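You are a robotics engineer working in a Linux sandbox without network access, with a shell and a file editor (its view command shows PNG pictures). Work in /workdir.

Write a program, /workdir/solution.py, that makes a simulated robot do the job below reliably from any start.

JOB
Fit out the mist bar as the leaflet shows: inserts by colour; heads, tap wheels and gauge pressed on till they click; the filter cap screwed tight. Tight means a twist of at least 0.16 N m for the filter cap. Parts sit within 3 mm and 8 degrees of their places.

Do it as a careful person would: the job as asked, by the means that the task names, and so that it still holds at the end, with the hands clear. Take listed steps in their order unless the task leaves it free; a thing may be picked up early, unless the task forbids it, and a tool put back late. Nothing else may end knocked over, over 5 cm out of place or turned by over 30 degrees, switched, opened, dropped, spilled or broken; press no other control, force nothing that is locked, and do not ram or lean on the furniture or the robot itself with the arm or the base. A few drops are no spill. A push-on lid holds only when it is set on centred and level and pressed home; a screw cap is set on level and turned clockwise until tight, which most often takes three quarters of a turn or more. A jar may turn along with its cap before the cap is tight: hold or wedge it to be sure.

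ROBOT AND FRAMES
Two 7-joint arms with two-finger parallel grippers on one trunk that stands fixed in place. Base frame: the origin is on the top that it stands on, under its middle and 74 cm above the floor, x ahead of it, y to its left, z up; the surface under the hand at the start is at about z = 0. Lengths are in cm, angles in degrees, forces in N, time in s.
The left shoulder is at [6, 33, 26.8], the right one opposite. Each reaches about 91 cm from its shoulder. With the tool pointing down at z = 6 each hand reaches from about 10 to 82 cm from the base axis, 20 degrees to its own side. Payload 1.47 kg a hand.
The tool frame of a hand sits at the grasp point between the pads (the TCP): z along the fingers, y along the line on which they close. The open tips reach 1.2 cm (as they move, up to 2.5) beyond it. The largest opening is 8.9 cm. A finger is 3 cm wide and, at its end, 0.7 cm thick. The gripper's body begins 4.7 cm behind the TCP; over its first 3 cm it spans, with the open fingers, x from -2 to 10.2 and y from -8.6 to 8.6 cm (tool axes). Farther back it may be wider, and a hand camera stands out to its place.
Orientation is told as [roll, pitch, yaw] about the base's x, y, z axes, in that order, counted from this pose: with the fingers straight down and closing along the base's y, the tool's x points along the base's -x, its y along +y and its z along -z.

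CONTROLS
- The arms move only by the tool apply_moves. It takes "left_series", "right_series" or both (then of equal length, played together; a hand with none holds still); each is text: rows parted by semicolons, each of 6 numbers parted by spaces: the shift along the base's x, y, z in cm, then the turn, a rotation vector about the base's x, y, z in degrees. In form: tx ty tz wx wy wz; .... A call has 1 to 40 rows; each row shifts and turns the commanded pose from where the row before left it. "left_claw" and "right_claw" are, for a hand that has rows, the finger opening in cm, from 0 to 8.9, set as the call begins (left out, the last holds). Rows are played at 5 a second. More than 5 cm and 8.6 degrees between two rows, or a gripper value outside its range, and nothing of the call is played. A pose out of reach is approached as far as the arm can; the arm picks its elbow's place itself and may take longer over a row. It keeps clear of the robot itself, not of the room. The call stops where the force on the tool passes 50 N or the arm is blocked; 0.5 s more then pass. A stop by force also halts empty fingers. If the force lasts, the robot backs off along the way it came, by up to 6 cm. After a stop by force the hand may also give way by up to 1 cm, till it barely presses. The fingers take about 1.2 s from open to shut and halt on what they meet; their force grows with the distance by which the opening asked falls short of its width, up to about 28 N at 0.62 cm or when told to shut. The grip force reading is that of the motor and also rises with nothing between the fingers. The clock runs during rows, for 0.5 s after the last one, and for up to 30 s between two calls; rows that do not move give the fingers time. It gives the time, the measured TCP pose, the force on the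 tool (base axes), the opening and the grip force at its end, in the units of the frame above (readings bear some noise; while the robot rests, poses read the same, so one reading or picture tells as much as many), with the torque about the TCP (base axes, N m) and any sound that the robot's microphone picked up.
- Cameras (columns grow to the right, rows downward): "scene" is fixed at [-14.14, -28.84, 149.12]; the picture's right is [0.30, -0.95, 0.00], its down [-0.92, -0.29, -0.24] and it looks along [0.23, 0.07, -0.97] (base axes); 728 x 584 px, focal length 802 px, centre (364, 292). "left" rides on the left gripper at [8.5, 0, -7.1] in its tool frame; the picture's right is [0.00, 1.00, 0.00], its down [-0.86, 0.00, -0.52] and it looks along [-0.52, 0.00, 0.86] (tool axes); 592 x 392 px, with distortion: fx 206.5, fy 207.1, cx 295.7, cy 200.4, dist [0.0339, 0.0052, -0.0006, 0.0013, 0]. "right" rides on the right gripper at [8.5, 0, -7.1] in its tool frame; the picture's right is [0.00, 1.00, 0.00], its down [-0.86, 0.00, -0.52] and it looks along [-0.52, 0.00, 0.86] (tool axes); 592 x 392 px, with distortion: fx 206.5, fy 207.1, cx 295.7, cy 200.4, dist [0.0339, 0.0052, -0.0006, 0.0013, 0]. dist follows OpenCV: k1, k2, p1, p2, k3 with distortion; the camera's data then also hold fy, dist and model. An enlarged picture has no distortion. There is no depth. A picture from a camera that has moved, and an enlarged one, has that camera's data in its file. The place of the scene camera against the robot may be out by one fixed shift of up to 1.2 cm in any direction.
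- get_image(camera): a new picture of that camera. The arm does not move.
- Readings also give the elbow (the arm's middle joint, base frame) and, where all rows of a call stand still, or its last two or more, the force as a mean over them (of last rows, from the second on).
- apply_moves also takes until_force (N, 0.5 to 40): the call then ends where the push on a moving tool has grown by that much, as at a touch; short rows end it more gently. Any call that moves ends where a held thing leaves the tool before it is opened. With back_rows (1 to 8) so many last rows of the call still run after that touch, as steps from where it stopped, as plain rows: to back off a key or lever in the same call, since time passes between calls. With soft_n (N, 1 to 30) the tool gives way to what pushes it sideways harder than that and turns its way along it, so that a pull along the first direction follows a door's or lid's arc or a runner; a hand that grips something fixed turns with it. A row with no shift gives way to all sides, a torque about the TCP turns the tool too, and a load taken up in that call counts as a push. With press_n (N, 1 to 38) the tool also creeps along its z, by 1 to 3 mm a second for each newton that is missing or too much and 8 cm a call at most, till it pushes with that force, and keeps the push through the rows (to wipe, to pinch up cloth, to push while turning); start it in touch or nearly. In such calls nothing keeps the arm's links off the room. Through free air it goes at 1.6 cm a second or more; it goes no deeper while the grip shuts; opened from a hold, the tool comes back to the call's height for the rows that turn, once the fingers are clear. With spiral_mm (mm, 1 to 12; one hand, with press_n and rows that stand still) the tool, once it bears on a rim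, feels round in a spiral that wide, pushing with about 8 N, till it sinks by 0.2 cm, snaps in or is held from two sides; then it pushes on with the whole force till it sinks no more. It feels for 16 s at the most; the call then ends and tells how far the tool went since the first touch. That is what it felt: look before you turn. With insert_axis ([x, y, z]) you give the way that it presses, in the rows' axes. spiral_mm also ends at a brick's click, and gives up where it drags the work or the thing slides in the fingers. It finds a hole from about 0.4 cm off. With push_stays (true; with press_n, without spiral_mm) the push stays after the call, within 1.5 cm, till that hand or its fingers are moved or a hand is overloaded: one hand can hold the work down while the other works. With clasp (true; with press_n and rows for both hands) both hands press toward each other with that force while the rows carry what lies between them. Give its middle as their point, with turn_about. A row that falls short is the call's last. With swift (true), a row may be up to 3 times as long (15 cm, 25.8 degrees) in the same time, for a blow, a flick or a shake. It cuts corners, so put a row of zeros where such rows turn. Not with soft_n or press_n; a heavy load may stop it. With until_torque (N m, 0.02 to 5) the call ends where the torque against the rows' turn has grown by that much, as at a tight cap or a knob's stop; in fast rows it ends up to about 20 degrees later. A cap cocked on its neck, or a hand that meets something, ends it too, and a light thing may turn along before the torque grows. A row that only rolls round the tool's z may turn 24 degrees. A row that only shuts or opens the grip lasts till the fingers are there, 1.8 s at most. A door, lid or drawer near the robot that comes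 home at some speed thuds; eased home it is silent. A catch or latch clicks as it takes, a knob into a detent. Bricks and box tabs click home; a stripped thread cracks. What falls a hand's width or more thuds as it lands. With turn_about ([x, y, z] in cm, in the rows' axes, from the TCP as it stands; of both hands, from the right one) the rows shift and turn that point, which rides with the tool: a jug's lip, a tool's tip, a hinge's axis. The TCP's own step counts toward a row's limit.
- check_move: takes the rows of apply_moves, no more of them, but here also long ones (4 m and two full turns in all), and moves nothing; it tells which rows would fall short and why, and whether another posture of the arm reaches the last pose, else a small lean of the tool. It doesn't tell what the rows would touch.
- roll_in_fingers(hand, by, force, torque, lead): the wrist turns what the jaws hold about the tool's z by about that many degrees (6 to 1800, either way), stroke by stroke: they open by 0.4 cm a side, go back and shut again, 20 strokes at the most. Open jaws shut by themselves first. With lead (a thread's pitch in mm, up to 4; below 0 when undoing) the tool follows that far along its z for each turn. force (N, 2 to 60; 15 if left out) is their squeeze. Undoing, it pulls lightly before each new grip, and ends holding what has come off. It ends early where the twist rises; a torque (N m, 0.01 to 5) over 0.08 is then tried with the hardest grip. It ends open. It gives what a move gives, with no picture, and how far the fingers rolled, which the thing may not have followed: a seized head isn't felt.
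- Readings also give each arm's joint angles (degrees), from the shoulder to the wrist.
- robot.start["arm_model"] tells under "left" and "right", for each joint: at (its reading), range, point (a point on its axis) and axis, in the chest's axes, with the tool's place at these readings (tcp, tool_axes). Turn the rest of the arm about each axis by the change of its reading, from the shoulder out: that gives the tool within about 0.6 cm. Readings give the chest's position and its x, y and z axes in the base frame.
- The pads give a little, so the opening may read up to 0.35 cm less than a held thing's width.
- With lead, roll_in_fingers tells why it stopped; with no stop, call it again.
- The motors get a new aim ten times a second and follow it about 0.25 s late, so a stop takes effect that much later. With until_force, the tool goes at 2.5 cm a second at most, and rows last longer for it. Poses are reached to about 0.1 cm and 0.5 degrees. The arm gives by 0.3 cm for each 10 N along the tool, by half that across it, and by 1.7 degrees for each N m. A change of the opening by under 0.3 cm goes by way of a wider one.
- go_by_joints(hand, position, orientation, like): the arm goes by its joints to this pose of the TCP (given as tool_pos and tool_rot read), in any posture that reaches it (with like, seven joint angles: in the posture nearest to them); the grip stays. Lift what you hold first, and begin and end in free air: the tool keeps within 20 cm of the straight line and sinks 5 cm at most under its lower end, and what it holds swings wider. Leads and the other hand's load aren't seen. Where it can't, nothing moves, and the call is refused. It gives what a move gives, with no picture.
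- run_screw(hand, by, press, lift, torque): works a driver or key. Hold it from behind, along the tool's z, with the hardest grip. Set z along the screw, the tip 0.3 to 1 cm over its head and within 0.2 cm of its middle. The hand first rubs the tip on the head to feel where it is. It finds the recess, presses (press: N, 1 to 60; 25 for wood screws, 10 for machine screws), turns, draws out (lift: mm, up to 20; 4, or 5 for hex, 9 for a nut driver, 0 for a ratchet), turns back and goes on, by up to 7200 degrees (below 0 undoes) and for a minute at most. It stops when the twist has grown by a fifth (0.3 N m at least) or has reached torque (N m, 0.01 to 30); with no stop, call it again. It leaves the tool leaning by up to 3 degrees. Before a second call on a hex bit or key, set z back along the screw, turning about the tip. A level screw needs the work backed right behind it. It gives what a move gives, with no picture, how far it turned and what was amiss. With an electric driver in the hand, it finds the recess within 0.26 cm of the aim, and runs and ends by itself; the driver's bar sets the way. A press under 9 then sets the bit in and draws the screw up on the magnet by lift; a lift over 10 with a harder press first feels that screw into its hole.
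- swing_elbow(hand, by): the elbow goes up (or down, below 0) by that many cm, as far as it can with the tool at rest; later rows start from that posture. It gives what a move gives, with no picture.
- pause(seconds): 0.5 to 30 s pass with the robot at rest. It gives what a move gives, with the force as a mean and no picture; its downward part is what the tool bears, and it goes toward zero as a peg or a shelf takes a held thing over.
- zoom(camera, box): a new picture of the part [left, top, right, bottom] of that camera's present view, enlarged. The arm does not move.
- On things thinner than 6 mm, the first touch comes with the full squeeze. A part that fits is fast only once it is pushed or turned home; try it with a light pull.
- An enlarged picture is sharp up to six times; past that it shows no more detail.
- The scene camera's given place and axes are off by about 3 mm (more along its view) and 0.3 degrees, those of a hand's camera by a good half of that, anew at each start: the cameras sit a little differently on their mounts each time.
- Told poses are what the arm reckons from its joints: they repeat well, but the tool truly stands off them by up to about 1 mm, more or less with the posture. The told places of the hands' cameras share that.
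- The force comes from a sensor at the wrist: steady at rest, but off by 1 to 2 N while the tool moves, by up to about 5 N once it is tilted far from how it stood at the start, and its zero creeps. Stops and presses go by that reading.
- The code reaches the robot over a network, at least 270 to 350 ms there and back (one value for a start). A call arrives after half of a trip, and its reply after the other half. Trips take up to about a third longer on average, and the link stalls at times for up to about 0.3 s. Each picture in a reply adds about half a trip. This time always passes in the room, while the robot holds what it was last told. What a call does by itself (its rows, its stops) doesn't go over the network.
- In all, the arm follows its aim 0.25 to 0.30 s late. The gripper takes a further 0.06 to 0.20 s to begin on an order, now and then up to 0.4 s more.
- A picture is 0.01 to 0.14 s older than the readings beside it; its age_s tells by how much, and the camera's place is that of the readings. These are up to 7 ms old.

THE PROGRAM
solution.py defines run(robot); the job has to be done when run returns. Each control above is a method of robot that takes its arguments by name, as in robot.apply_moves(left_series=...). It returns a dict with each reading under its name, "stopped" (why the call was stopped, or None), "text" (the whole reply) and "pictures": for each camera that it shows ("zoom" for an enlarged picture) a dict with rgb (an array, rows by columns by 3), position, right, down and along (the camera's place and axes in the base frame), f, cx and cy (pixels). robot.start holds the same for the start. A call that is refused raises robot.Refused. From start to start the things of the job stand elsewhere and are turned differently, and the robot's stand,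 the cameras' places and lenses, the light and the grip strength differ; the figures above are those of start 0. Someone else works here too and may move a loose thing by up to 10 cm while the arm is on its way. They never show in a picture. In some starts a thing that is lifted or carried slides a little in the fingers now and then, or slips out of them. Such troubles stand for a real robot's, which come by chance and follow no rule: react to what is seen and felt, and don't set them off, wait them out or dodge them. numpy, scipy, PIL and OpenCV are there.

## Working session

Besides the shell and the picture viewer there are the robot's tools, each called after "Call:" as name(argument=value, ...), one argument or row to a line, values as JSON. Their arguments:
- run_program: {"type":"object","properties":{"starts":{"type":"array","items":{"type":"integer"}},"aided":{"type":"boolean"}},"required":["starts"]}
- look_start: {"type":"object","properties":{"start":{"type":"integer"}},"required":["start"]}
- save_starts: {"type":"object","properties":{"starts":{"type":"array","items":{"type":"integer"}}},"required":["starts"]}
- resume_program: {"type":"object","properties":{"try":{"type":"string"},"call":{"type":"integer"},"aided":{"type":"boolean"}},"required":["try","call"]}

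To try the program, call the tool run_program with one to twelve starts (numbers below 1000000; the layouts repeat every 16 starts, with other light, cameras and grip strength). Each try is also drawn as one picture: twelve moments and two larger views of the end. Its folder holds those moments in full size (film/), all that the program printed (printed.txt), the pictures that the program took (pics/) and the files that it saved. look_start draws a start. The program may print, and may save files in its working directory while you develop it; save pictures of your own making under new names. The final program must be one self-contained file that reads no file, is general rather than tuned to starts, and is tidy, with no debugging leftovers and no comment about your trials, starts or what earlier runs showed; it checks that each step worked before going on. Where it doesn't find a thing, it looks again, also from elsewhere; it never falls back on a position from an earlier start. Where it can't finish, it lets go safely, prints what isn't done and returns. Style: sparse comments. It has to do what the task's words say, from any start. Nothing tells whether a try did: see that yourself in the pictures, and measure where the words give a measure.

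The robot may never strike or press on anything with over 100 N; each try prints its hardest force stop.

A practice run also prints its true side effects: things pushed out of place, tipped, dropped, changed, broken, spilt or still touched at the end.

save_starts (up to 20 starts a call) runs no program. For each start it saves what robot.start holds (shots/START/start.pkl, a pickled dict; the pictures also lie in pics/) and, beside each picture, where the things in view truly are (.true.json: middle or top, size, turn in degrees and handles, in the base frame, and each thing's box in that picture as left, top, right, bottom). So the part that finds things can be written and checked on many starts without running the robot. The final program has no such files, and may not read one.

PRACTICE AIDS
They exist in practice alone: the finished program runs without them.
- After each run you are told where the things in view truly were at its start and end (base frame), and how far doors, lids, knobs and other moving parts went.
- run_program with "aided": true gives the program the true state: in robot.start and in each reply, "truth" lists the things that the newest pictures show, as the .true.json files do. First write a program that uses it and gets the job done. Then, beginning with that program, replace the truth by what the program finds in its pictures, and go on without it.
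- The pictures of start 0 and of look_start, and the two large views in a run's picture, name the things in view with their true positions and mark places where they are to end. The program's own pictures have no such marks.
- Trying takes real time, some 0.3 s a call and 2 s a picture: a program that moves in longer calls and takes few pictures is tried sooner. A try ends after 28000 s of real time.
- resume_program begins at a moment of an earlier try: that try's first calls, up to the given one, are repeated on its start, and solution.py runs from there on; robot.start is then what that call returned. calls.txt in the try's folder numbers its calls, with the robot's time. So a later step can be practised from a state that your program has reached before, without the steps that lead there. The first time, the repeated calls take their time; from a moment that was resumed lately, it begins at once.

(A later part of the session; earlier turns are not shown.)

Call:
run_program(
  starts=[128,129,130,131,132,133,134,135,136,139,142,143],
)

```text
start 128: the program ran to its end; ended at 1037 s after 517 calls; force stops 0; side effects: none; picture: runs/029_start128/film.png
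truly, at the start (base frame, cm): mist bar middle [38.8, -9.2, 2.8], turned -97.0 degrees; red flow insert middle [14.0, -45.0, 1.5], turned 55.0 degrees; blue flow insert middle [35.6, -37.2, 2.4], turned -95.0 degrees; yellow flow insert middle [20.8, -20.5, 1.5], turned 127.0 degrees; blue flow insert middle [15.2, -49.8, 1.5], turned 44.0 degrees; red flow insert middle [35.9, -46.0, 2.4], turned -55.0 degrees; filter screen middle [12.5, 25.8, 2.1], turned 40.0 degrees; mist head middle [56.4, -50.1, 1.4], turned -140.0 degrees; tap wheel middle [31.2, 34.8, 0.9], turned -14.0 degrees; mist head middle [46.5, -33.0, 3.6], turned -150.0 degrees; tap wheel middle [36.4, 22.0, 1.8], turned 41.0 degrees; mist head middle [30.2, -45.6, 3.6], turned -17.0 degrees; tap wheel middle [24.7, -9.2, 0.9], turned -120.0 degrees; mist head middle [19.4, -15.6, 2.7], turned 15.0 degrees; tap wheel middle [45.1, 20.1, 1.8], turned -22.0 degrees; mist head middle [19.6, -39.6, 1.4], turned 88.0 degrees
truly, at the end (base frame, cm): mist bar middle [38.8, -9.2, 2.8], turned -97.0 degrees; blue flow insert middle [39.1, -18.8, 4.5], turned -63.0 degrees; filter screen middle [39.9, 4.8, 5.1], turned 50.0 degrees; mist head middle [40.7, -5.8, 5.7], turned -68.0 degrees; tap wheel middle [36.4, -5.3, 3.9], turned -41.0 degrees; mist head middle [38.6, -23.3, 5.7], turned -128.0 degrees; tap wheel middle [35.8, -9.6, 3.9], turned 9.0 degrees; mist head middle [39.7, -14.5, 5.7], turned 33.0 degrees; tap wheel middle [34.2, -22.7, 3.9], turned -148.0 degrees; mist head middle [39.1, -18.9, 5.7], turned -15.0 degrees; tap wheel middle [35.3, -14.0, 3.9], turned -55.0 degrees; mist head middle [40.2, -10.1, 5.7], turned 79.0 degrees; tap wheel middle [34.7, -18.4, 3.9], turned -164.0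 degrees; filter cap middle [39.9, 4.8, 6.2], turned -157.0 degrees; pressure gauge middle [39.2, -0.6, 4.4], turned 41.0 degrees; yellow painting shirt middle [38.9, -63.0, 3.3], its own corners (two of the hem, then the upper outer ends) [[30.5, -63.9, 0.2], [37.5, -62.6, 0.1], [43.4, -72.7, 0.1], [32.9, -55.6, 0.1]], the middle of its top edge [47.7, -65.6, 0.2], 21% lying open
the head is not where it should be
the gauge is not where it should be
the cap does not rest as it seemed to

start 129: the program ran to its end; ended at 908 s after 428 calls; force stops 0; side effects: none; picture: runs/029_start129/film.png
truly, at the start (base frame, cm): mist bar middle [38.9, 19.1, 2.8], turned -87.0 degrees; red flow insert middle [24.1, -9.5, 2.4], turned 88.0 degrees; blue flow insert middle [33.3, -5.3, 2.4], turned -91.0 degrees; yellow flow insert middle [23.7, 0.8, 0.6], turned -166.0 degrees; red flow insert middle [32.7, -16.8, 2.4], turned -129.0 degrees; filter screen middle [28.8, 36.5, 2.1], turned -132.0 degrees; mist head middle [48.1, -21.4, 3.6], turned -82.0 degrees; tap wheel middle [27.6, 26.1, 0.9], turned -19.0 degrees; mist head middle [39.9, -18.2, 3.6], turned 103.0 degrees; tap wheel middle [49.0, 43.4, 1.8], turned -8.0 degrees; mist head middle [19.1, 11.7, 2.7], turned 59.0 degrees; tap wheel middle [27.2, 19.3, 0.9], turned 18.0 degrees; mist head middle [11.6, -8.5, 2.7], turned -105.0 degrees; tap wheel middle [18.7, 49.3, 0.9], turned -20.0 degrees; mist head middle [25.8, 5.5, 2.7], turned 115.0 degrees; filter cap middle [21.7, 37.8, 1.6], turned -152.0 degrees
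truly, at the end (base frame, cm): mist bar middle [38.8, 19.1, 2.8], turned -87.0 degrees; filter screen middle [37.5, 33.1, 5.1], turned -139.0 degrees; mist head middle [40.2, 22.9, 5.8], turned -39.0 degrees; tap wheel middle [36.4, 9.4, 3.9], turned -43.0 degrees; mist head middle [40.6, 14.0, 5.7], turned 129.0 degrees; tap wheel middle [36.0, 18.2, 3.9], turned -34.0 degrees; tap wheel middle [36.6, 5.0, 3.9], turned 10.0 degrees; mist head middle [40.4, 18.5, 5.8], turned -120.0 degrees; tap wheel middle [35.8, 22.6, 3.9], turned -100.0 degrees; mist head middle [40.8, 9.6, 5.7], turned 157.0 degrees; tap wheel middle [36.2, 13.8, 3.9], turned -134.0 degrees; filter cap middle [37.5, 33.1, 6.2], turned -158.0 degrees; pressure gauge middle [37.8, 27.7, 4.4], turned 150.0 degrees; filter and tap board middle [36.3, 53.3, 0.5], turned -90.0 degrees; yellow painting shirt middle [38.9, -33.0, 3.3], its own corners (two of the hem, then the upper outer ends) [[30.5, -33.9, 0.2], [37.5, -32.6, 0.1], [43.4, -42.7, 0.1], [32.9, -25.6, 0.1]], the middle of its top edge [47.6, -35.6, 0.2], 21% lying open
the head is not where it should be

start 130: the program ran to its end; ended at 936 s after 448 calls; force stops 0; side effects: none; picture: runs/029_start130/film.png
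truly, at the start (base frame, cm): mist bar middle [42.8, 8.2, 2.8], turned -91.0 degrees; red flow insert middle [7.3, -11.4, 1.5], turned 128.0 degrees; blue flow insert middle [29.3, -18.8, 2.4], turned 159.0 degrees; yellow flow insert middle [17.5, -8.2, 1.5], turned 18.0 degrees; blue flow insert middle [24.1, -30.5, 2.4], turned 66.0 degrees; red flow insert middle [33.1, -21.5, 2.4], turned -90.0 degrees; mist head middle [46.4, -20.5, 3.6], turned 152.0 degrees; mist head middle [36.6, -28.7, 3.6], turned 32.0 degrees; tap wheel middle [37.1, 47.6, 1.8], turned -78.0 degrees; mist head middle [18.6, -28.6, 2.7], turned -87.0 degrees; tap wheel middle [36.5, 40.1, 1.8], turned -158.0 degrees; mist head middle [21.6, 2.2, 2.7], turned -135.0 degrees; tap wheel middle [29.5, 57.7, 0.9], turned 163.0 degrees; mist head middle [33.1, -12.6, 3.6], turned 159.0 degrees; tap wheel middle [17.2, 46.3, 0.9], turned -117.0 degrees; filter cap middle [28.6, 14.7, 1.6], turned 55.0 degrees
truly, at the end (base frame, cm): mist bar middle [42.8, 8.2, 2.8], turned -91.0 degrees; filter screen middle [42.4, 22.2, 5.1], turned 171.0 degrees; mist head middle [44.1, -1.4, 5.7], turned 179.0 degrees; tap wheel middle [39.7, -5.8, 3.9], turned 12.0 degrees; mist head middle [44.3, 7.4, 5.7], turned 69.0 degrees; tap wheel middle [39.9, 11.8, 3.9], turned -143.0 degrees; mist head middle [44.3, 11.8, 5.7], turned -77.0 degrees; tap wheel middle [39.7, -1.4, 3.9], turned 140.0 degrees; mist head middle [44.2, 3.0, 5.7], turned -117.0 degrees; tap wheel middle [39.8, 3.0, 3.9], turned 72.0 degrees; mist head middle [44.1, -5.8, 5.7], turned 151.0 degrees; tap wheel middle [39.9, 7.4, 3.9], turned 162.0 degrees; filter cap middle [42.4, 22.2, 6.2], turned 26.0 degrees; pressure gauge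 middle [42.3, 16.8, 4.4], turned 77.0 degrees; yellow painting shirt middle [38.9, -43.0, 3.3], its own corners (two of the hem, then the upper outer ends) [[30.5, -44.0, 0.2], [37.5, -42.6, 0.1], [43.4, -52.8, 0.1], [32.9, -35.6, 0.1]], the middle of its top edge [47.6, -45.6, 0.2], 21% lying open; filter and tap board middle [36.5, 41.5, 0.5], turned -90.0 degrees
the left arm stopped on its way
the wheel is not where it should be

start 131: the program ran to its end; ended at 970 s after 456 calls; force stops 0; side effects: none; picture: runs/029_start131/film.png
truly, at the start (base frame, cm): mist bar middle [40.0, 5.0, 2.8], turned -90.0 degrees; red flow insert middle [26.7, -29.6, 2.4], turned -132.0 degrees; blue flow insert middle [32.9, -15.1, 1.5], turned 28.0 degrees; yellow flow insert middle [13.0, -18.7, 1.5], turned 72.0 degrees; blue flow insert middle [17.7, -33.0, 1.5], turned -150.0 degrees; red flow insert middle [37.0, -30.6, 2.4], turned -171.0 degrees; filter screen middle [48.9, 23.3, 2.1], turned -3.0 degrees; mist head middle [27.9, -39.2, 1.4], turned 1.0 degrees; tap wheel middle [30.4, 13.9, 0.9], turned 22.0 degrees; mist head middle [21.1, 10.7, 2.7], turned -173.0 degrees; tap wheel middle [49.2, 42.5, 1.8], turned -75.0 degrees; mist head middle [24.3, 4.5, 2.7], turned -101.0 degrees; tap wheel middle [32.9, 40.8, 1.8], turned -100.0 degrees; mist head middle [27.9, -18.5, 3.6], turned 66.0 degrees; tap wheel middle [56.7, 26.2, 0.9], turned 46.0 degrees; mist head middle [29.6, -2.8, 2.7], turned 154.0 degrees
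truly, at the end (base frame, cm): mist bar middle [39.9, 5.0, 2.8], turned -90.0 degrees; filter screen middle [39.3, 19.0, 5.1], turned 25.0 degrees; mist head middle [41.4, 8.6, 5.7], turned 6.0 degrees; tap wheel middle [37.0, -9.0, 3.9], turned 35.0 degrees; mist head middle [41.4, 4.2, 5.7], turned -162.0 degrees; tap wheel middle [37.0, 8.6, 3.9], turned -133.0 degrees; mist head middle [41.4, -4.6, 5.7], turned -88.0 degrees; tap wheel middle [37.0, 4.2, 3.9], turned -164.0 degrees; mist head middle [41.4, -0.2, 5.7], turned 77.0 degrees; tap wheel middle [37.0, -4.6, 3.9], turned -126.0 degrees; mist head middle [41.4, -9.0, 5.7], turned 133.0 degrees; tap wheel middle [37.0, -0.2, 3.9], turned -93.0 degrees; filter cap middle [39.3, 19.0, 6.2], turned -86.0 degrees; pressure gauge middle [39.3, 13.6, 4.4], turned 167.0 degrees; yellow painting shirt middle [38.9, -48.0, 3.2], its own corners (two of the hem, then the upper outer ends) [[30.5, -48.9, 0.2], [37.5, -47.6, 0.1], [43.4, -57.7, 0.1], [32.9, -40.6, 0.1]], the middle of its top edge [47.7, -50.6, 0.2], 21% lying open; filter and tap board middle [36.5, 36.5, 0.5], turned -90.0 degrees

start 132: the program ran to its end; ended at 1038 s after 493 calls; force stops 0; side effects: none; picture: runs/029_start132/film.png
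truly, at the start (base frame, cm): mist bar middle [41.2, 19.7, 2.8], turned -86.0 degrees; red flow insert middle [11.9, -2.4, 1.5], turned 125.0 degrees; blue flow insert middle [28.4, -6.4, 2.4], turned 75.0 degrees; yellow flow insert middle [24.2, -2.7, 2.4], turned 61.0 degrees; blue flow insert middle [24.8, -25.7, 1.5], turned 102.0 degrees; red flow insert middle [35.6, -14.1, 2.4], turned -41.0 degrees; filter screen middle [28.8, 31.8, 2.1], turned -60.0 degrees; mist head middle [20.3, 10.3, 2.7], turned -102.0 degrees; tap wheel middle [24.5, 63.7, 1.2], turned 0.0 degrees; mist head middle [41.7, -7.2, 3.6], turned 5.0 degrees; tap wheel middle [54.5, 42.6, 0.9], turned 145.0 degrees; mist head middle [48.9, -20.6, 3.6], turned 7.0 degrees; tap wheel middle [49.8, 57.1, 1.8], turned 152.0 degrees; mist head middle [52.9, -11.9, 1.4], turned 89.0 degrees; tap wheel middle [8.0, 59.5, 0.9], turned 123.0 degrees; mist head middle [32.1, -19.7, 3.6], turned 103.0 degrees
truly, at the end (base frame, cm): mist bar middle [41.1, 19.7, 2.8], turned -86.0 degrees; filter screen middle [39.6, 33.6, 5.1], turned -53.0 degrees; mist head middle [43.3, 10.2, 5.7], turned -72.0 degrees; tap wheel middle [38.0, 23.1, 3.9], turned 160.0 degrees; mist head middle [43.6, 5.9, 5.7], turned 18.0 degrees; tap wheel middle [39.2, 5.6, 3.9], turned -12.0 degrees; mist head middle [43.0, 14.6, 5.7], turned 64.0 degrees; tap wheel middle [38.9, 9.9, 3.9], turned 81.0 degrees; mist head middle [42.4, 23.4, 5.7], turned 112.0 degrees; tap wheel middle [38.6, 14.3, 3.9], turned 17.0 degrees; mist head middle [42.7, 19.1, 5.7], turned 129.0 degrees; tap wheel middle [38.3, 18.7, 3.9], turned -47.0 degrees; filter cap middle [39.6, 33.6, 6.2], turned -117.0 degrees; pressure gauge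 middle [39.9, 28.3, 4.4], turned 92.0 degrees; filter and tap board middle [36.5, 51.5, 0.5], turned -90.0 degrees; yellow painting shirt middle [38.9, -33.0, 3.3], its own corners (two of the hem, then the upper outer ends) [[30.5, -33.9, 0.2], [37.5, -32.6, 0.1], [43.4, -42.7, 0.1], [32.9, -25.6, 0.1]], the middle of its top edge [47.6, -35.6, 0.2], 21% lying open
the head does not go down to its seat

start 133: the program ran to its end; ended at 1095 s after 489 calls; force stops 0; side effects: none; picture: runs/029_start133/film.png
truly, at the start (base frame, cm): mist bar middle [42.2, -8.9, 2.8], turned -85.0 degrees; red flow insert middle [19.8, -48.2, 1.5], turned -60.0 degrees; blue flow insert middle [30.1, -35.4, 2.4], turned -15.0 degrees; yellow flow insert middle [16.7, -31.9, 1.5], turned 8.0 degrees; blue flow insert middle [25.9, -55.7, 1.5], turned 159.0 degrees; red flow insert middle [30.4, -43.2, 2.4], turned -148.0 degrees; filter screen middle [30.0, -16.0, 2.1], turned -133.0 degrees; mist head middle [16.8, -36.6, 2.7], turned -133.0 degrees; mist head middle [39.3, -51.3, 3.6], turned -26.0 degrees; mist head middle [24.5, -48.6, 3.6], turned 24.0 degrees; tap wheel middle [33.1, 41.8, 0.9], turned -152.0 degrees; mist head middle [54.5, -42.3, 2.7], turned -60.0 degrees; tap wheel middle [23.7, -4.4, 0.9], turned 41.0 degrees; mist head middle [46.2, -32.0, 3.6], turned 31.0 degrees; tap wheel middle [28.9, 6.1, 0.9], turned 159.0 degrees; filter cap middle [55.7, 14.0, 1.6], turned 18.0 degrees
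truly, at the end (base frame, cm): mist bar middle [42.1, -8.9, 2.8], turned -85.0 degrees; blue flow insert middle [44.5, -18.3, 4.5], turned 23.0 degrees; filter screen middle [40.1, 5.0, 5.1], turned -116.0 degrees; mist head middle [44.1, -14.0, 5.7], turned -63.0 degrees; tap wheel middle [39.3, -10.0, 3.9], turned 103.0 degrees; mist head middle [43.7, -9.6, 5.7], turned 9.0 degrees; tap wheel middle [39.7, -14.4, 3.9], turned 52.0 degrees; mist head middle [43.2, -5.2, 5.7], turned 100.0 degrees; tap wheel middle [38.9, -5.6, 3.9], turned 136.0 degrees; mist head middle [44.5, -18.3, 5.7], turned -58.0 degrees; tap wheel middle [40.5, -23.1, 3.9], turned 4.0 degrees; mist head middle [44.9, -22.7, 5.7], turned 51.0 degrees; tap wheel middle [40.1, -18.8, 3.9], turned 154.0 degrees; filter cap middle [40.2, 4.9, 6.2], turned 53.0 degrees; pressure gauge middle [40.7, -0.4, 4.4], turned 22.0 degrees; yellow painting shirt middle [38.9, -63.0, 3.3], its own corners (two of the hem, then the upper outer ends) [[30.5, -63.9, 0.2], [37.5, -62.6, 0.1], [43.4, -72.7, 0.1], [32.9, -55.6, 0.1]], the middle of its top edge [47.7, -65.6, 0.2], 21% lying open
the right arm stopped on its way
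the red insert is not where it should be
the fingers did not get down around the red insert
the fingers did not get down around the red insert

start 134: the program ran to its end; ended at 974 s after 473 calls; force stops 0; side effects: none; picture: runs/029_start134/film.png
truly, at the start (base frame, cm): mist bar middle [40.0, -10.0, 2.8], turned -90.0 degrees; red flow insert middle [23.8, -39.8, 2.4], turned -157.0 degrees; blue flow insert middle [23.4, -13.5, 1.5], turned 102.0 degrees; yellow flow insert middle [24.8, -25.8, 1.5], turned 127.0 degrees; blue flow insert middle [26.5, -43.2, 2.4], turned -74.0 degrees; red flow insert middle [34.5, -38.7, 2.4], turned -104.0 degrees; filter screen middle [48.5, -7.4, 2.1], turned -64.0 degrees; mist head middle [19.9, -27.3, 2.7], turned 132.0 degrees; tap wheel middle [46.8, 31.9, 1.3], turned -63.0 degrees; mist head middle [23.5, -17.4, 2.7], turned 175.0 degrees; tap wheel middle [38.5, 38.0, 0.9], turned -109.0 degrees; mist head middle [29.8, -17.0, 2.7], turned 133.0 degrees; tap wheel middle [29.8, -2.4, 0.9], turned -10.0 degrees; mist head middle [34.5, -34.0, 3.6], turned -93.0 degrees; tap wheel middle [27.8, 13.7, 1.8], turned -174.0 degrees; mist head middle [41.8, -47.2, 3.6], turned 149.0 degrees
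truly, at the end (base frame, cm): mist bar middle [39.9, -9.9, 2.8], turned -90.0 degrees; filter screen middle [39.1, 4.1, 5.1], turned -19.0 degrees; mist head middle [41.4, -15.1, 5.7], turned 126.0 degrees; tap wheel middle [36.9, -6.4, 3.9], turned 14.0 degrees; mist head middle [41.4, -19.5, 5.7], turned 149.0 degrees; tap wheel middle [37.0, -10.8, 3.9], turned -166.0 degrees; mist head middle [41.5, -23.9, 5.7], turned 85.0 degrees; tap wheel middle [37.1, -24.0, 3.9], turned -46.0 degrees; mist head middle [41.3, -6.3, 5.7], turned 14.0 degrees; tap wheel middle [37.0, -19.6, 3.9], turned 168.0 degrees; mist head middle [41.4, -10.7, 5.7], turned -163.0 degrees; tap wheel middle [37.0, -15.2, 3.9], turned 116.0 degrees; filter cap middle [39.2, 4.1, 6.2], turned -35.0 degrees; pressure gauge middle [39.2, -1.3, 4.4], turned 79.0 degrees; yellow painting shirt middle [38.9, -63.0, 3.3], its own corners (two of the hem, then the upper outer ends) [[30.5, -63.9, 0.2], [37.5, -62.6, 0.1], [43.4, -72.7, 0.1], [32.9, -55.6, 0.1]], the middle of its top edge [47.7, -65.6, 0.2], 21% lying open; mist head board middle [36.5, -41.5, 0.5], turned -90.0 degrees
the wheel is not where it should be
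the right arm stopped on its way
the head is not where it should be

start 135: the program ran to its end; ended at 941 s after 465 calls; force stops 0; side effects: none; picture: runs/029_start135/film.png
truly, at the start (base frame, cm): mist bar middle [43.1, 4.7, 2.8], turned -94.0 degrees; red flow insert middle [25.9, -31.0, 2.4], turned -178.0 degrees; blue flow insert middle [31.7, -25.6, 2.4], turned -137.0 degrees; yellow flow insert middle [11.6, -15.3, 1.5], turned -28.0 degrees; blue flow insert middle [18.0, -34.0, 1.5], turned -79.0 degrees; red flow insert middle [30.6, -31.0, 2.4], turned -104.0 degrees; filter screen middle [53.4, 30.4, 2.1], turned -88.0 degrees; mist head middle [20.6, 0.5, 2.7], turned 115.0 degrees; tap wheel middle [18.4, 18.4, 0.9], turned -115.0 degrees; mist head middle [44.2, -20.4, 3.6], turned 130.0 degrees; tap wheel middle [13.3, 41.0, 0.9], turned -152.0 degrees; mist head middle [41.6, -32.7, 3.6], turned -117.0 degrees; tap wheel middle [27.4, 17.8, 0.9], turned -127.0 degrees; mist head middle [29.4, -12.6, 2.7], turned 33.0 degrees; tap wheel middle [21.8, 45.4, 1.3], turned 13.0 degrees; mist head middle [15.8, -26.6, 2.7], turned -110.0 degrees
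truly, at the end (base frame, cm): mist bar middle [43.0, 4.7, 2.8], turned -94.0 degrees; filter screen middle [43.3, 18.7, 5.1], turned -88.0 degrees; mist head middle [44.2, -0.5, 5.8], turned 90.0 degrees; tap wheel middle [39.5, -4.7, 3.9], turned -127.0 degrees; mist head middle [43.6, -9.4, 5.7], turned 137.0 degrees; tap wheel middle [39.8, -0.3, 3.9], turned 113.0 degrees; mist head middle [44.5, 3.8, 5.7], turned -76.0 degrees; tap wheel middle [39.2, -9.1, 3.9], turned -155.0 degrees; mist head middle [43.9, -5.0, 5.7], turned 37.0 degrees; tap wheel middle [40.1, 4.1, 3.9], turned -49.0 degrees; mist head middle [44.8, 8.2, 5.7], turned -103.0 degrees; tap wheel middle [40.4, 8.5, 3.9], turned -153.0 degrees; filter cap middle [43.4, 18.7, 6.2], turned -37.0 degrees; pressure gauge middle [43.0, 13.3, 4.4], turned 129.0 degrees; yellow painting shirt middle [38.9, -48.0, 3.3], its own corners (two of the hem, then the upper outer ends) [[30.5, -49.0, 0.2], [37.5, -47.6, 0.1], [43.4, -57.8, 0.1], [32.9, -40.6, 0.1]], the middle of its top edge [47.6, -50.6, 0.2], 21% lying open; filter and tap board middle [36.5, 36.5, 0.5], turned -90.0 degrees

start 136: the program ran to its end; ended at 1023 s after 522 calls; force stops 0; side effects: none; picture: runs/029_start136/film.png
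truly, at the start (base frame, cm): mist bar middle [41.8, 0.5, 2.8], turned -89.0 degrees; red flow insert middle [14.8, -34.8, 1.5], turned -4.0 degrees; blue flow insert middle [32.1, -9.4, 1.5], turned 4.0 degrees; yellow flow insert middle [25.5, -28.8, 2.4], turned 85.0 degrees; blue flow insert middle [26.5, -45.3, 1.5], turned 24.0 degrees; red flow insert middle [32.0, -30.8, 2.4], turned -70.0 degrees; filter screen middle [21.0, 7.1, 2.1], turned -3.0 degrees; mist head middle [30.3, -37.8, 3.6], turned -112.0 degrees; tap wheel middle [38.2, 48.6, 0.9], turned -115.0 degrees; mist head middle [22.7, -1.1, 2.7], turned 114.0 degrees; tap wheel middle [47.0, 41.2, 1.8], turned -6.0 degrees; mist head middle [27.6, -7.1, 2.7], turned -132.0 degrees; tap wheel middle [17.8, 42.7, 0.9], turned -35.0 degrees; mist head middle [19.8, -23.5, 2.7], turned 179.0 degrees; tap wheel middle [38.7, 37.5, 1.8], turned -82.0 degrees; mist head middle [12.7, -25.4, 2.7], turned -146.0 degrees
truly, at the end (base frame, cm): mist bar middle [41.7, 0.5, 2.8], turned -89.0 degrees; blue flow insert middle [43.4, -9.1, 4.5], turned -21.0 degrees; filter screen middle [41.0, 14.5, 5.1], turned 22.0 degrees; mist head middle [43.3, -4.6, 5.9], turned -54.0 degrees; tap wheel middle [38.8, -0.3, 3.9], turned 171.0 degrees; mist head middle [43.3, -9.0, 5.7], turned 82.0 degrees; tap wheel middle [38.9, -4.7, 3.9], turned -61.0 degrees; mist head middle [43.4, -13.4, 5.7], turned -151.0 degrees; tap wheel middle [38.8, 4.1, 3.9], turned -133.0 degrees; mist head middle [43.2, -0.3, 5.7], turned 175.0 degrees; tap wheel middle [38.9, -9.1, 3.9], turned -148.0 degrees; mist head middle [43.2, 4.2, 5.7], turned -149.0 degrees; tap wheel middle [39.0, -13.5, 3.9], turned 31.0 degrees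; filter cap middle [40.9, 14.5, 6.2], turned 66.0 degrees; pressure gauge middle [41.0, 9.1, 4.4], turned -93.0 degrees; yellow painting shirt middle [38.9, -53.0, 3.3], its own corners (two of the hem, then the upper outer ends) [[30.5, -54.0, 0.2], [37.5, -52.6, 0.1], [43.4, -62.8, 0.1], [32.9, -45.6, 0.1]], the middle of its top edge [47.6, -55.6, 0.2], 21% lying open
the fingers did not get down around the red insert
there is no way to grip the red insert

start 139: the program ran to its end; ended at 1082 s after 527 calls; force stops 0; side effects: none; picture: runs/029_start139/film.png
truly, at the start (base frame, cm): mist bar middle [40.0, 10.0, 2.8], turned -90.0 degrees; red flow insert middle [21.1, -19.2, 0.6], turned 84.0 degrees; blue flow insert middle [34.4, -10.6, 1.5], turned -131.0 degrees; yellow flow insert middle [15.1, -9.3, 1.5], turned 63.0 degrees; red flow insert middle [28.1, -18.6, 2.4], turned -90.0 degrees; filter screen middle [29.7, 2.2, 2.1], turned -123.0 degrees; mist head middle [26.3, -6.8, 2.7], turned 146.0 degrees; tap wheel middle [17.6, 31.4, 0.9], turned -38.0 degrees; mist head middle [23.1, -14.3, 3.6], turned -86.0 degrees; tap wheel middle [28.0, 23.4, 0.9], turned 123.0 degrees; mist head middle [53.0, -28.2, 1.4], turned 88.0 degrees; tap wheel middle [18.2, 37.4, 0.9], turned -107.0 degrees; mist head middle [21.3, 3.2, 2.7], turned -142.0 degrees; tap wheel middle [37.1, 31.2, 1.3], turned -31.0 degrees; mist head middle [26.3, -26.5, 3.6], turned -40.0 degrees; tap wheel middle [48.7, 19.1, 0.9], turned -168.0 degrees
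truly, at the end (base frame, cm): mist bar middle [39.9, 10.0, 2.8], turned -90.0 degrees; filter screen middle [39.4, 24.0, 5.1], turned -85.0 degrees; mist head middle [41.5, -4.0, 5.7], turned 138.0 degrees; tap wheel middle [37.0, 9.2, 3.9], turned 12.0 degrees; mist head middle [41.5, 4.8, 5.7], turned -89.0 degrees; tap wheel middle [37.0, 0.4, 3.9], turned 103.0 degrees; mist head middle [41.4, 13.6, 5.7], turned -169.0 degrees; tap wheel middle [37.0, 13.6, 3.9], turned -127.0 degrees; mist head middle [41.5, 0.4, 5.7], turned -123.0 degrees; tap wheel middle [37.0, 4.8, 3.9], turned -92.0 degrees; mist head middle [41.4, 9.2, 5.7], turned -73.0 degrees; tap wheel middle [37.1, -4.0, 3.9], turned 151.0 degrees; filter cap middle [39.3, 24.0, 6.2], turned -47.0 degrees; pressure gauge middle [39.3, 18.6, 4.4], turned 51.0 degrees; yellow painting shirt middle [38.9, -43.0, 3.3], its own corners (two of the hem, then the upper outer ends) [[30.5, -44.0, 0.2], [37.5, -42.6, 0.1], [43.4, -52.8, 0.1], [32.9, -35.6, 0.1]], the middle of its top edge [47.6, -45.6, 0.2], 21% lying open; filter and tap board middle [38.8, 42.7, 0.5], turned -81.0 degrees
the right arm stopped on its way
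the blue insert is not where it should be
the blue insert is not where it should be
the right arm stopped on its way

start 142: the program ran to its end; ended at 1046 s after 513 calls; force stops 0; side effects: none; picture: runs/029_start142/film.png
truly, at the start (base frame, cm): mist bar middle [42.0, -4.7, 2.8], turned -86.0 degrees; red flow insert middle [29.1, -37.4, 2.4], turned -45.0 degrees; blue flow insert middle [25.6, -14.6, 1.5], turned -67.0 degrees; yellow flow insert middle [12.5, -27.1, 1.5], turned -52.0 degrees; blue flow insert middle [18.7, -35.5, 1.5], turned 158.0 degrees; red flow insert middle [33.1, -36.5, 2.4], turned -90.0 degrees; filter screen middle [27.1, -10.2, 2.1], turned 47.0 degrees; mist head middle [30.7, -27.4, 3.6], turned 110.0 degrees; mist head middle [53.1, -40.6, 1.4], turned 89.0 degrees; tap wheel middle [26.8, 22.8, 1.8], turned -90.0 degrees; mist head middle [16.3, -40.5, 2.7], turned -17.0 degrees; tap wheel middle [57.8, 21.6, 0.9], turned -56.0 degrees; mist head middle [12.6, -48.4, 2.7], turned -114.0 degrees; tap wheel middle [32.1, -2.3, 0.9], turned 90.0 degrees; mist head middle [54.4, -36.3, 1.4], turned 93.0 degrees; tap wheel middle [36.7, 22.9, 1.8], turned 65.0 degrees
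truly, at the end (base frame, cm): mist bar middle [42.0, -4.7, 2.8], turned -86.0 degrees; filter screen middle [40.5, 9.2, 5.1], turned 48.0 degrees; mist head middle [44.5, -18.5, 5.7], turned 116.0 degrees; tap wheel middle [38.9, -1.3, 3.9], turned 35.0 degrees; mist head middle [43.3, -0.9, 5.8], turned 21.0 degrees; tap wheel middle [39.5, -10.1, 3.9], turned -121.0 degrees; mist head middle [44.2, -14.2, 5.7], turned 9.0 degrees; tap wheel middle [39.2, -5.7, 3.9], turned -100.0 degrees; mist head middle [43.9, -9.8, 5.7], turned -59.0 degrees; tap wheel middle [40.1, -18.9, 3.9], turned -12.0 degrees; mist head middle [43.6, -5.4, 5.7], turned 141.0 degrees; tap wheel middle [39.8, -14.5, 3.9], turned 27.0 degrees; filter cap middle [40.4, 9.2, 6.2], turned -47.0 degrees; pressure gauge middle [40.8, 3.8, 4.4], turned -54.0 degrees; yellow painting shirt middle [38.9, -58.0, 3.3], its own corners (two of the hem, then the upper outer ends) [[30.5, -58.9, 0.2], [37.5, -57.6, 0.1], [43.4, -67.7, 0.1], [32.9, -50.6, 0.1]], the middle of its top edge [47.7, -60.6, 0.2], 21% lying open; mist head board middle [36.5, -36.5, 0.5], turned -90.0 degrees

start 143: the program ran to its end; ended at 1053 s after 482 calls; force stops 0; side effects: none; picture: runs/029_start143/film.png
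truly, at the start (base frame, cm): mist bar middle [38.1, -11.1, 2.8], turned -84.0 degrees; red flow insert middle [27.1, -43.9, 2.4], turned 11.0 degrees; blue flow insert middle [28.9, -34.2, 2.4], turned 118.0 degrees; yellow flow insert middle [23.5, -32.9, 2.4], turned 35.0 degrees; blue flow insert middle [16.1, -50.5, 1.5], turned 130.0 degrees; red flow insert middle [31.2, -46.6, 2.4], turned -123.0 degrees; filter screen middle [25.0, -7.6, 2.1], turned -133.0 degrees; mist head middle [23.0, -26.9, 2.7], turned 69.0 degrees; tap wheel middle [25.0, 6.1, 0.9], turned -73.0 degrees; mist head middle [38.0, -36.4, 3.6], turned -119.0 degrees; tap wheel middle [33.0, 37.7, 0.9], turned -176.0 degrees; mist head middle [35.4, -41.9, 3.6], turned -110.0 degrees; tap wheel middle [18.7, 31.6, 0.9], turned -7.0 degrees; mist head middle [47.7, -51.0, 3.6], turned 156.0 degrees; tap wheel middle [45.9, 30.2, 1.8], turned 46.0 degrees; mist head middle [54.1, -45.8, 1.4], turned -89.0 degrees
truly, at the end (base frame, cm): mist bar middle [38.0, -11.1, 2.8], turned -84.0 degrees; filter screen middle [36.0, 2.8, 5.1], turned -135.0 degrees; mist head middle [40.1, -16.1, 5.7], turned 69.0 degrees; tap wheel middle [36.1, -20.9, 3.9], turned -101.0 degrees; mist head middle [41.0, -24.8, 5.7], turned -102.0 degrees; tap wheel middle [34.8, -7.8, 3.9], turned 120.0 degrees; mist head middle [40.5, -20.5, 5.7], turned -71.0 degrees; tap wheel middle [35.2, -12.2, 3.9], turned -51.0 degrees; mist head middle [39.6, -11.7, 5.7], turned -145.0 degrees; tap wheel middle [35.7, -16.5, 3.9], turned 26.0 degrees; mist head middle [39.1, -7.3, 5.7], turned -75.0 degrees; tap wheel middle [36.6, -25.3, 3.9], turned 117.0 degrees; filter cap middle [36.0, 2.8, 6.2], turned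 -130.0 degrees; pressure gauge middle [36.5, -2.6, 4.4], turned -103.0 degrees; yellow painting shirt middle [38.9, -63.0, 3.3], its own corners (two of the hem, then the upper outer ends) [[30.5, -63.9, 0.2], [37.5, -62.6, 0.1], [43.4, -72.7, 0.1], [32.9, -55.6, 0.1]], the middle of its top edge [47.7, -65.6, 0.2], 21% lying open; mist head board middle [36.5, -41.5, 0.5], turned -90.0 degrees
the wheel is not where it should be
```

View /workdir/runs/029_start139/film.png

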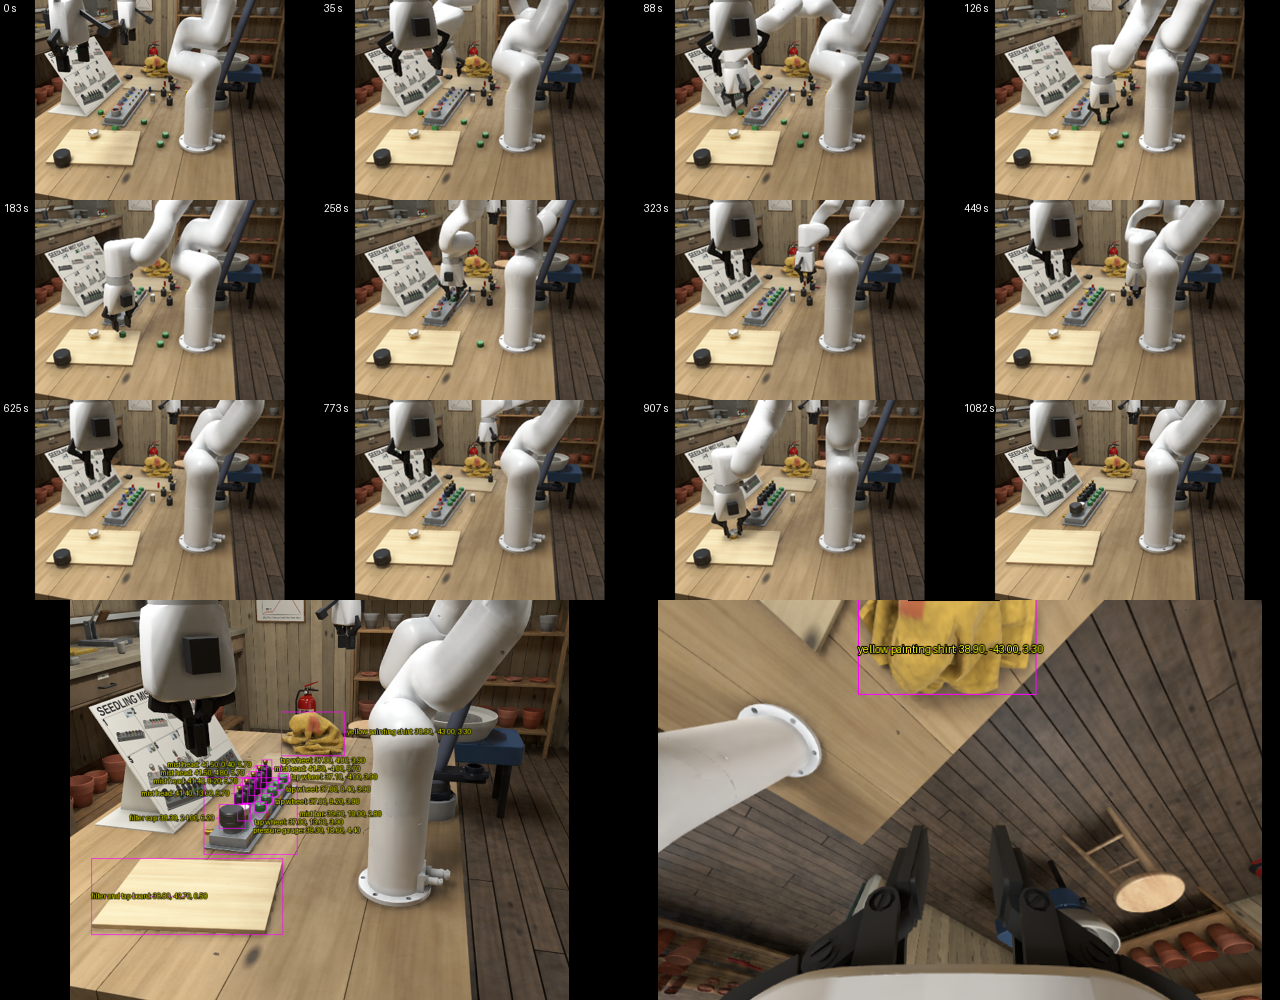

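View /workdir/runs/029_start136/film.png

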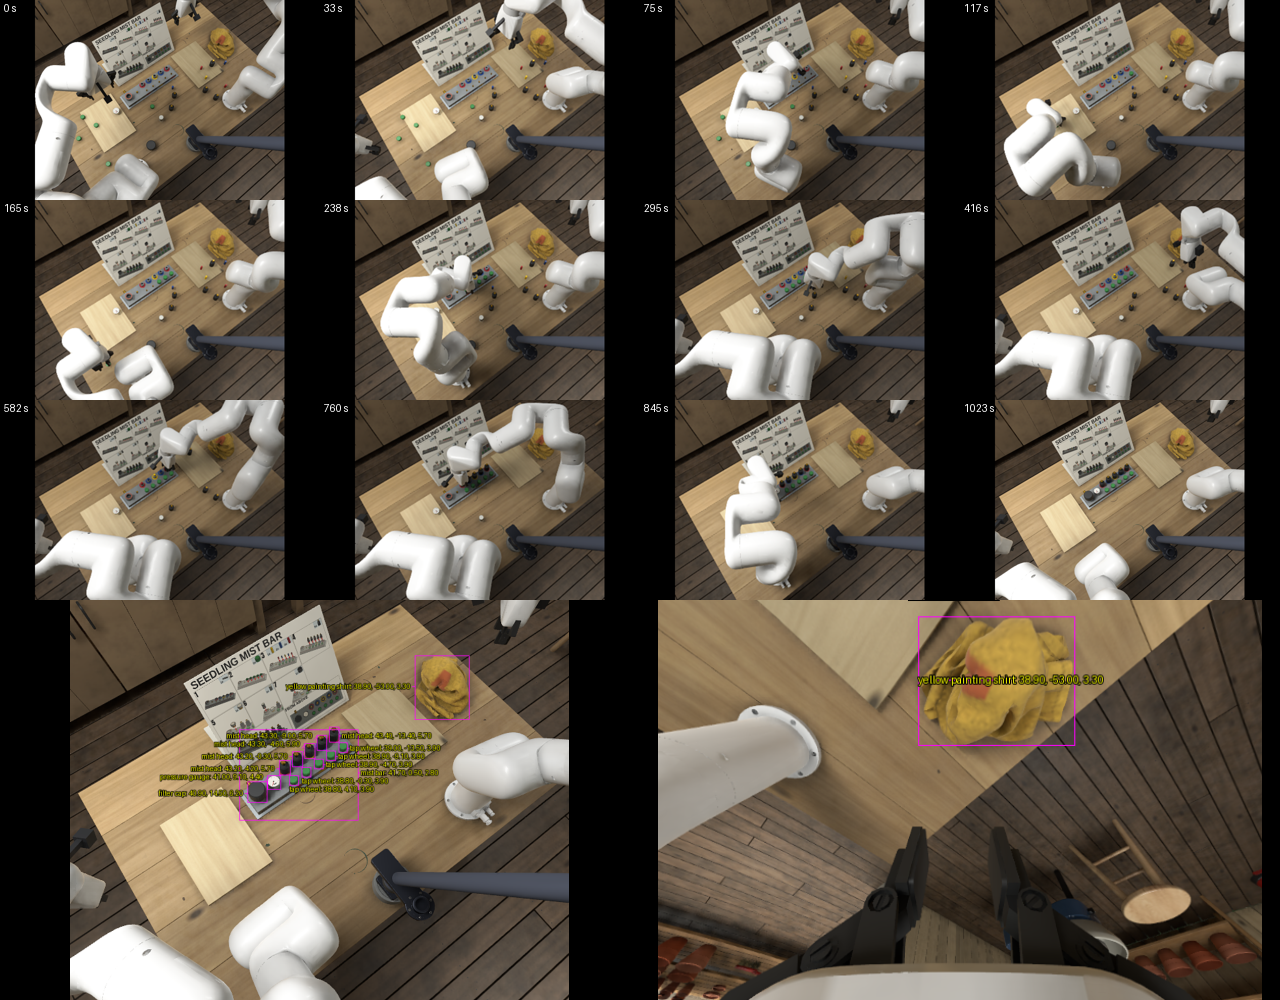

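```bash
cd /workdir; ls runs/029_start136 runs/029_start136/film; cat runs/029_start136/printed.txt
```

```text
runs/029_start136:
calls.txt
film
film.png
pics
printed.txt
solution.py

runs/029_start136/film:
00_0s.png
01_33s.png
02_75s.png
03_117s.png
04_165s.png
05_238s.png
06_295s.png
07_416s.png
08_582s.png
09_760s.png
10_845s.png
11_1023s.png
the fingers did not get down around the red insert
there is no way to grip the red insert
```

```bash
cd /workdir; grep -v ' check ' runs/026_start99/log.txt | grep -B8 '^fit  R <head' | grep -v -E 'pic$|^--' | cut -c1-260 | grep -v -E '^(in_fingers|fit_bar)'
```

```text
measure_held <head [-0.06 -0.10 1.43] l180.0 h57 s0.94> tilt 0.0
  #291 497.3 R [41.49 -8.84 10.75 270.00 0.20] F[0.8, -0.6, 0.2] g2.76 j[15, 3, 19, 135, -1] {'until_force': 6} 
  #292 500.2 R [41.50 -8.74 8.48 270.00 0.20] F[0.5, -0.6, 0.4] g2.76 j[15, 6, 19, 136, -3] {'until_force': 7} ['stopped in row 10 (right hand): the force on the tool changed by as much as was asked; the commanded pose now ']
  #293 509.5 R [41.48 -8.87 7.22 269.20 0.10] F[0.5, -0.7, 1.1] g2.76 j[15, 8, 19, 137, -4] {'press_n': 12, 'spiral_mm': 4} ['the right tool went since the first touch: [0.0, -0.1, -0.5]', 'heard: snap', 'stopped in row 3 (right hand): it sank and bears again,
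  #294 511.5 R [41.48 -8.87 7.22 269.20 0.00] F[0.7, -0.4, 0.2] g3.65 j[15, 8, 19, 137, -4] {'right_claw': 3.6599999999999997} 
fit  R <head y-8.8> -> True
measure_held <head [-0.05 -0.07 1.43] l180.0 h9 s0.87> tilt 0.0
  #306 532.1 R [41.51 -4.43 10.69 270.10 0.30] F[0.9, -0.4, 0.3] g2.71 j[16, 8, 23, 130, -4] {'until_force': 6} 
  #307 535.1 R [41.49 -4.40 7.92 270.10 -0.30] F[-0.6, -1.1, 3.2] g2.71 j[17, 12, 22, 130, -7] {'until_force': 7} 
  #308 537.6 R [41.47 -4.43 7.10 270.10 0.00] F[0.2, -0.9, 1.7] g2.71 j[17, 13, 22, 131, -8] {'until_force': 17} ['heard: snap', 'stopped in row 8 (right hand): the force on the tool changed by as much as was asked; the commanded pose now l']
  #309 540.0 R [41.47 -4.43 7.09 270.10 0.00] F[0.9, -0.6, 0.3] g3.65 j[17, 13, 22, 131, -8] {'right_claw': 3.61} 
fit  R <head y-4.4> -> True
measure_held <head [0.00 -0.07 1.36] l180.0 h33 s0.89> tilt 0.0
  #418 738.3 R [41.51 8.66 10.68 270.00 0.10] F[1.5, -0.2, -0.1] g2.76 j[13, 29, 41, 107, -23] {'until_force': 6} 
  #419 741.3 R [41.50 8.83 7.97 270.50 0.10] F[1.1, -0.7, 4.1] g2.76 j[15, 32, 39, 108, -26] {'until_force': 7} 
  #420 743.7 R [41.49 8.83 7.13 270.00 0.30] F[0.7, -1.1, 0.8] g2.76 j[15, 32, 38, 108, -26] {'until_force': 17} ['heard: snap', 'stopped in row 8 (right hand): the force on the tool changed by as much as was asked; the commanded pose now l']
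  #421 745.9 R [41.49 8.83 7.13 270.00 0.30] F[1.3, -0.6, 0.0] g3.65 j[15, 32, 38, 108, -26] {'right_claw': 3.6599999999999997} 
fit  R <head y8.8> -> True
```

```bash
cd /workdir; grep -n -i -E 'spiral|snap|click' runs/029_start136/calls.txt | head; sed -n 395,420p runs/029_start136/calls.txt; grep -h 'spiral_mm' runs/02[46]_start*/log.txt | cut -c1-330 | head -20; grep -h 'spiral_mm' runs/02[1246]_start*/log.txt | wc -l
```

```text
395 653.2 s apply_moves
396 653.6 s zoom
397 658.3 s apply_moves
398 660.3 s apply_moves
399 661.0 s check_move
400 663.6 s apply_moves
401 664.0 s zoom
402 667.1 s apply_moves
403 669.3 s apply_moves
404 671.6 s check_move
405 673.5 s apply_moves
406 673.9 s zoom
407 676.7 s check_move
408 678.6 s apply_moves
409 678.9 s zoom
410 683.7 s apply_moves
411 685.8 s apply_moves
412 686.2 s check_move
413 689.3 s apply_moves
414 689.6 s zoom
415 691.5 s apply_moves
416 694.5 s apply_moves
417 704.5 s apply_moves
418 706.8 s apply_moves
419 708.7 s check_move
420 711.3 s apply_moves
  #132 226.3 L [36.37 -5.35 6.52 82.60 0.20] F[0.2, 0.9, 0.3] g2.40 j[18, 21, 34, 123, -18] {'press_n': 12, 'spiral_mm': 4} ['the left tool went since the first touch: [-0.05, 0.03, -0.07]', 'heard: snap', 'stopped in row 3 (left hand): it sank and bears again, or is held from two sides; the commanded pose is now th']
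  #149 258.8 R [38.63 -23.10 7.47 263.00 -0.10] F[-0.3, 0.2, 0.7] g1.21 j[-26, -11, 45, 154, 13] {'press_n': 5, 'spiral_mm': 4} ['the right tool went since the first touch: [-0.03, 0.0, -1.35]', 'stopped in row 3 (right hand): it sank and bears again, or is held from two sides; the commanded pose is now t']
  #294 531.7 R [39.13 -18.82 7.44 263.00 -0.00] F[0.0, 0.2, -0.3] g2.75 j[15, -4, 8, 150, 1] {'press_n': 12, 'spiral_mm': 4} ['the right tool went since the first touch: [-0.01, -0.01, -0.53]', 'stopped in row 3 (right hand): it sank and bears again, or is held from two sides; the commanded pose is now t']
  #64 95.7 L [36.75 5.12 6.08 92.80 0.20] F[-1.1, 0.4, 2.0] g2.39 j[1, 9, 40, 140, -10] {'press_n': 12, 'spiral_mm': 4} ['the left tool went since the first touch: [-0.05, 0.01, -0.07]', 'heard: snap', 'stopped in row 3 (left hand): it sank and bears again, or is held from two sides; the commanded pose is now th']
  #295 526.1 L [41.07 5.39 7.13 93.00 0.30] F[-1.6, -0.2, 0.7] g2.81 j[18, 11, 20, 133, -6] {'press_n': 12, 'spiral_mm': 4} ['the left tool went since the first touch: [-0.02, 0.02, -0.6]', 'heard: snap', 'stopped in row 3 (left hand): it sank and bears again, or is held from two sides; the commanded pose is now th']
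  #378 684.0 L [37.85 27.72 6.53 92.70 0.00] F[-0.4, 0.5, 0.9] g3.53 j[11, -10, -1, 159, -1] {'press_n': 12, 'spiral_mm': 4} ['the left tool went since the first touch: [-0.12, 0.06, -0.82]', 'heard: snap', 'stopped in row 3 (left hand): it sank and bears again, or is held from two sides; the commanded pose is now th']
  #239 420.0 R [44.24 7.48 7.52 269.80 0.10] F[-0.3, 0.0, 0.5] g1.19 j[37, 28, 10, 107, -7] {'press_n': 5, 'spiral_mm': 4} ['the right tool went since the first touch: [-0.04, -0.09, -1.38]', 'stopped in row 3 (right hand): it sank and bears again, or is held from two sides; the commanded pose is now t']
  #276 498.5 R [44.09 -5.72 7.27 269.50 0.10] F[-0.1, -0.2, 0.6] g2.80 j[23, 14, 12, 128, -5] {'press_n': 12, 'spiral_mm': 4} ['the right tool went since the first touch: [-0.03, 0.06, -0.5]', 'heard: snap', 'stopped in row 3 (right hand): it sank and bears again, or is held from two sides; the commanded pose is now t']
  #356 658.5 R [44.31 11.85 7.46 269.60 -0.70] F[-0.2, 0.6, 0.2] g2.73 j[35, 35, 17, 96, -13] {'press_n': 12, 'spiral_mm': 4} ['the right tool went since the first touch: [-0.05, -0.03, -1.0]', 'stopped in row 3 (right hand): it sank and bears again, or is held from two sides; the commanded pose is now t']
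  #180 319.5 R [41.42 -4.67 7.44 270.40 0.80] F[0.7, 0.3, 0.9] g1.20 j[-71, -34, 108, 129, 46] {'press_n': 5, 'spiral_mm': 4} ['the right tool went since the first touch: [-0.08, -0.17, 0.01]', 'stopped in row 3 (right hand): it sank and bears again, or is held from two sides; the commanded pose is now t']
  #79 128.3 L [38.90 10.14 6.22 94.20 -0.20] F[-0.2, -1.6, 0.4] g2.34 j[-4, 6, 38, 143, -7] {'press_n': 12, 'spiral_mm': 4} ['the left tool went since the first touch: [-0.03, -0.04, -0.08]', 'heard: snap', 'stopped in row 3 (left hand): it sank and bears again, or is held from two sides; the commanded pose is now th']
  #83 150.7 L [40.17 -18.85 6.14 95.60 0.20] F[-0.4, -0.2, -0.2] g2.40 j[56, 40, 1, 88, 0] {'press_n': 12, 'spiral_mm': 4} ['the left tool went since the first touch: [-0.04, 0.05, -0.08]', 'heard: snap', 'stopped in row 3 (left hand): it sank and bears again, or is held from two sides; the commanded pose is now th']
  #160 288.4 R [45.00 -22.71 7.53 275.30 0.30] F[-0.2, 0.2, 0.9] g1.19 j[43, 3, -28, 142, 3] {'press_n': 5, 'spiral_mm': 4} ['the right tool went since the first touch: [-0.03, -0.04, -1.35]', 'stopped in row 3 (right hand): it sank and bears again, or is held from two sides; the commanded pose is now t']
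  #228 421.9 R [43.76 -9.51 7.48 275.50 -0.30] F[-0.1, -0.2, -0.1] g1.16 j[45, 10, -13, 133, 3] {'press_n': 5, 'spiral_mm': 4} ['the right tool went since the first touch: [-0.07, 0.0, -1.37]', 'stopped in row 3 (right hand): it sank and bears again, or is held from two sides; the commanded pose is now t']
  #327 633.4 R [43.82 -9.58 7.52 275.50 -0.30] F[-0.4, -0.1, 0.4] g2.81 j[32, 10, 0, 133, 0] {'press_n': 12, 'spiral_mm': 4} ['the right tool went since the first touch: [-0.04, -0.04, -0.96]', 'stopped in row 3 (right hand): it sank and bears again, or is held from two sides; the commanded pose is now t']
  #361 699.7 L [40.78 -0.54 6.58 95.40 -0.10] F[-0.5, 0.6, -0.2] g3.56 j[29, 17, 15, 125, -7] {'press_n': 12, 'spiral_mm': 4} ['the left tool went since the first touch: [-0.04, 0.05, -0.08]', 'heard: snap', 'stopped in row 3 (left hand): it sank and bears again, or is held from two sides; the commanded pose is now th']
  #247 442.8 R [37.77 -0.54 7.43 271.00 0.10] F[0.0, -0.4, 1.0] g1.20 j[26, 12, 19, 132, -7] {'press_n': 5, 'spiral_mm': 4} ['the right tool went since the first touch: [-0.09, -0.09, -1.41]', 'stopped in row 3 (right hand): it sank and bears again, or is held from two sides; the commanded pose is now t']
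  #263 472.0 R [41.40 9.01 7.52 270.70 0.50] F[0.9, -2.1, 2.7] g1.21 j[33, 27, 18, 109, -11] {'press_n': 5, 'spiral_mm': 4} ['the right tool went since the first touch: [-0.06, -0.27, 0.02]', 'stopped in row 3 (right hand): it sank and bears again, or is held from two sides; the commanded pose is now t']
  #593 1202.6 R [41.39 13.39 7.44 270.40 0.60] F[0.3, -0.5, 1.8] g1.21 j[13, 43, 49, 98, -38] {'press_n': 5, 'spiral_mm': 4} ['the right tool went since the first touch: [-0.08, -0.22, 0.02]', 'stopped in row 3 (right hand): it sank and bears again, or is held from two sides; the commanded pose is now t']
  #92 157.4 L [37.09 -0.39 5.86 94.40 0.10] F[0.7, 0.1, 1.0] g2.35 j[26, 14, 21, 131, -9] {'press_n': 12, 'spiral_mm': 4} ['the left tool went since the first touch: [-0.1, 0.16, -0.78]', 'heard: snap', 'stopped in row 3 (left hand): it sank and bears again, or is held from two sides; the commanded pose is now th']
156
```

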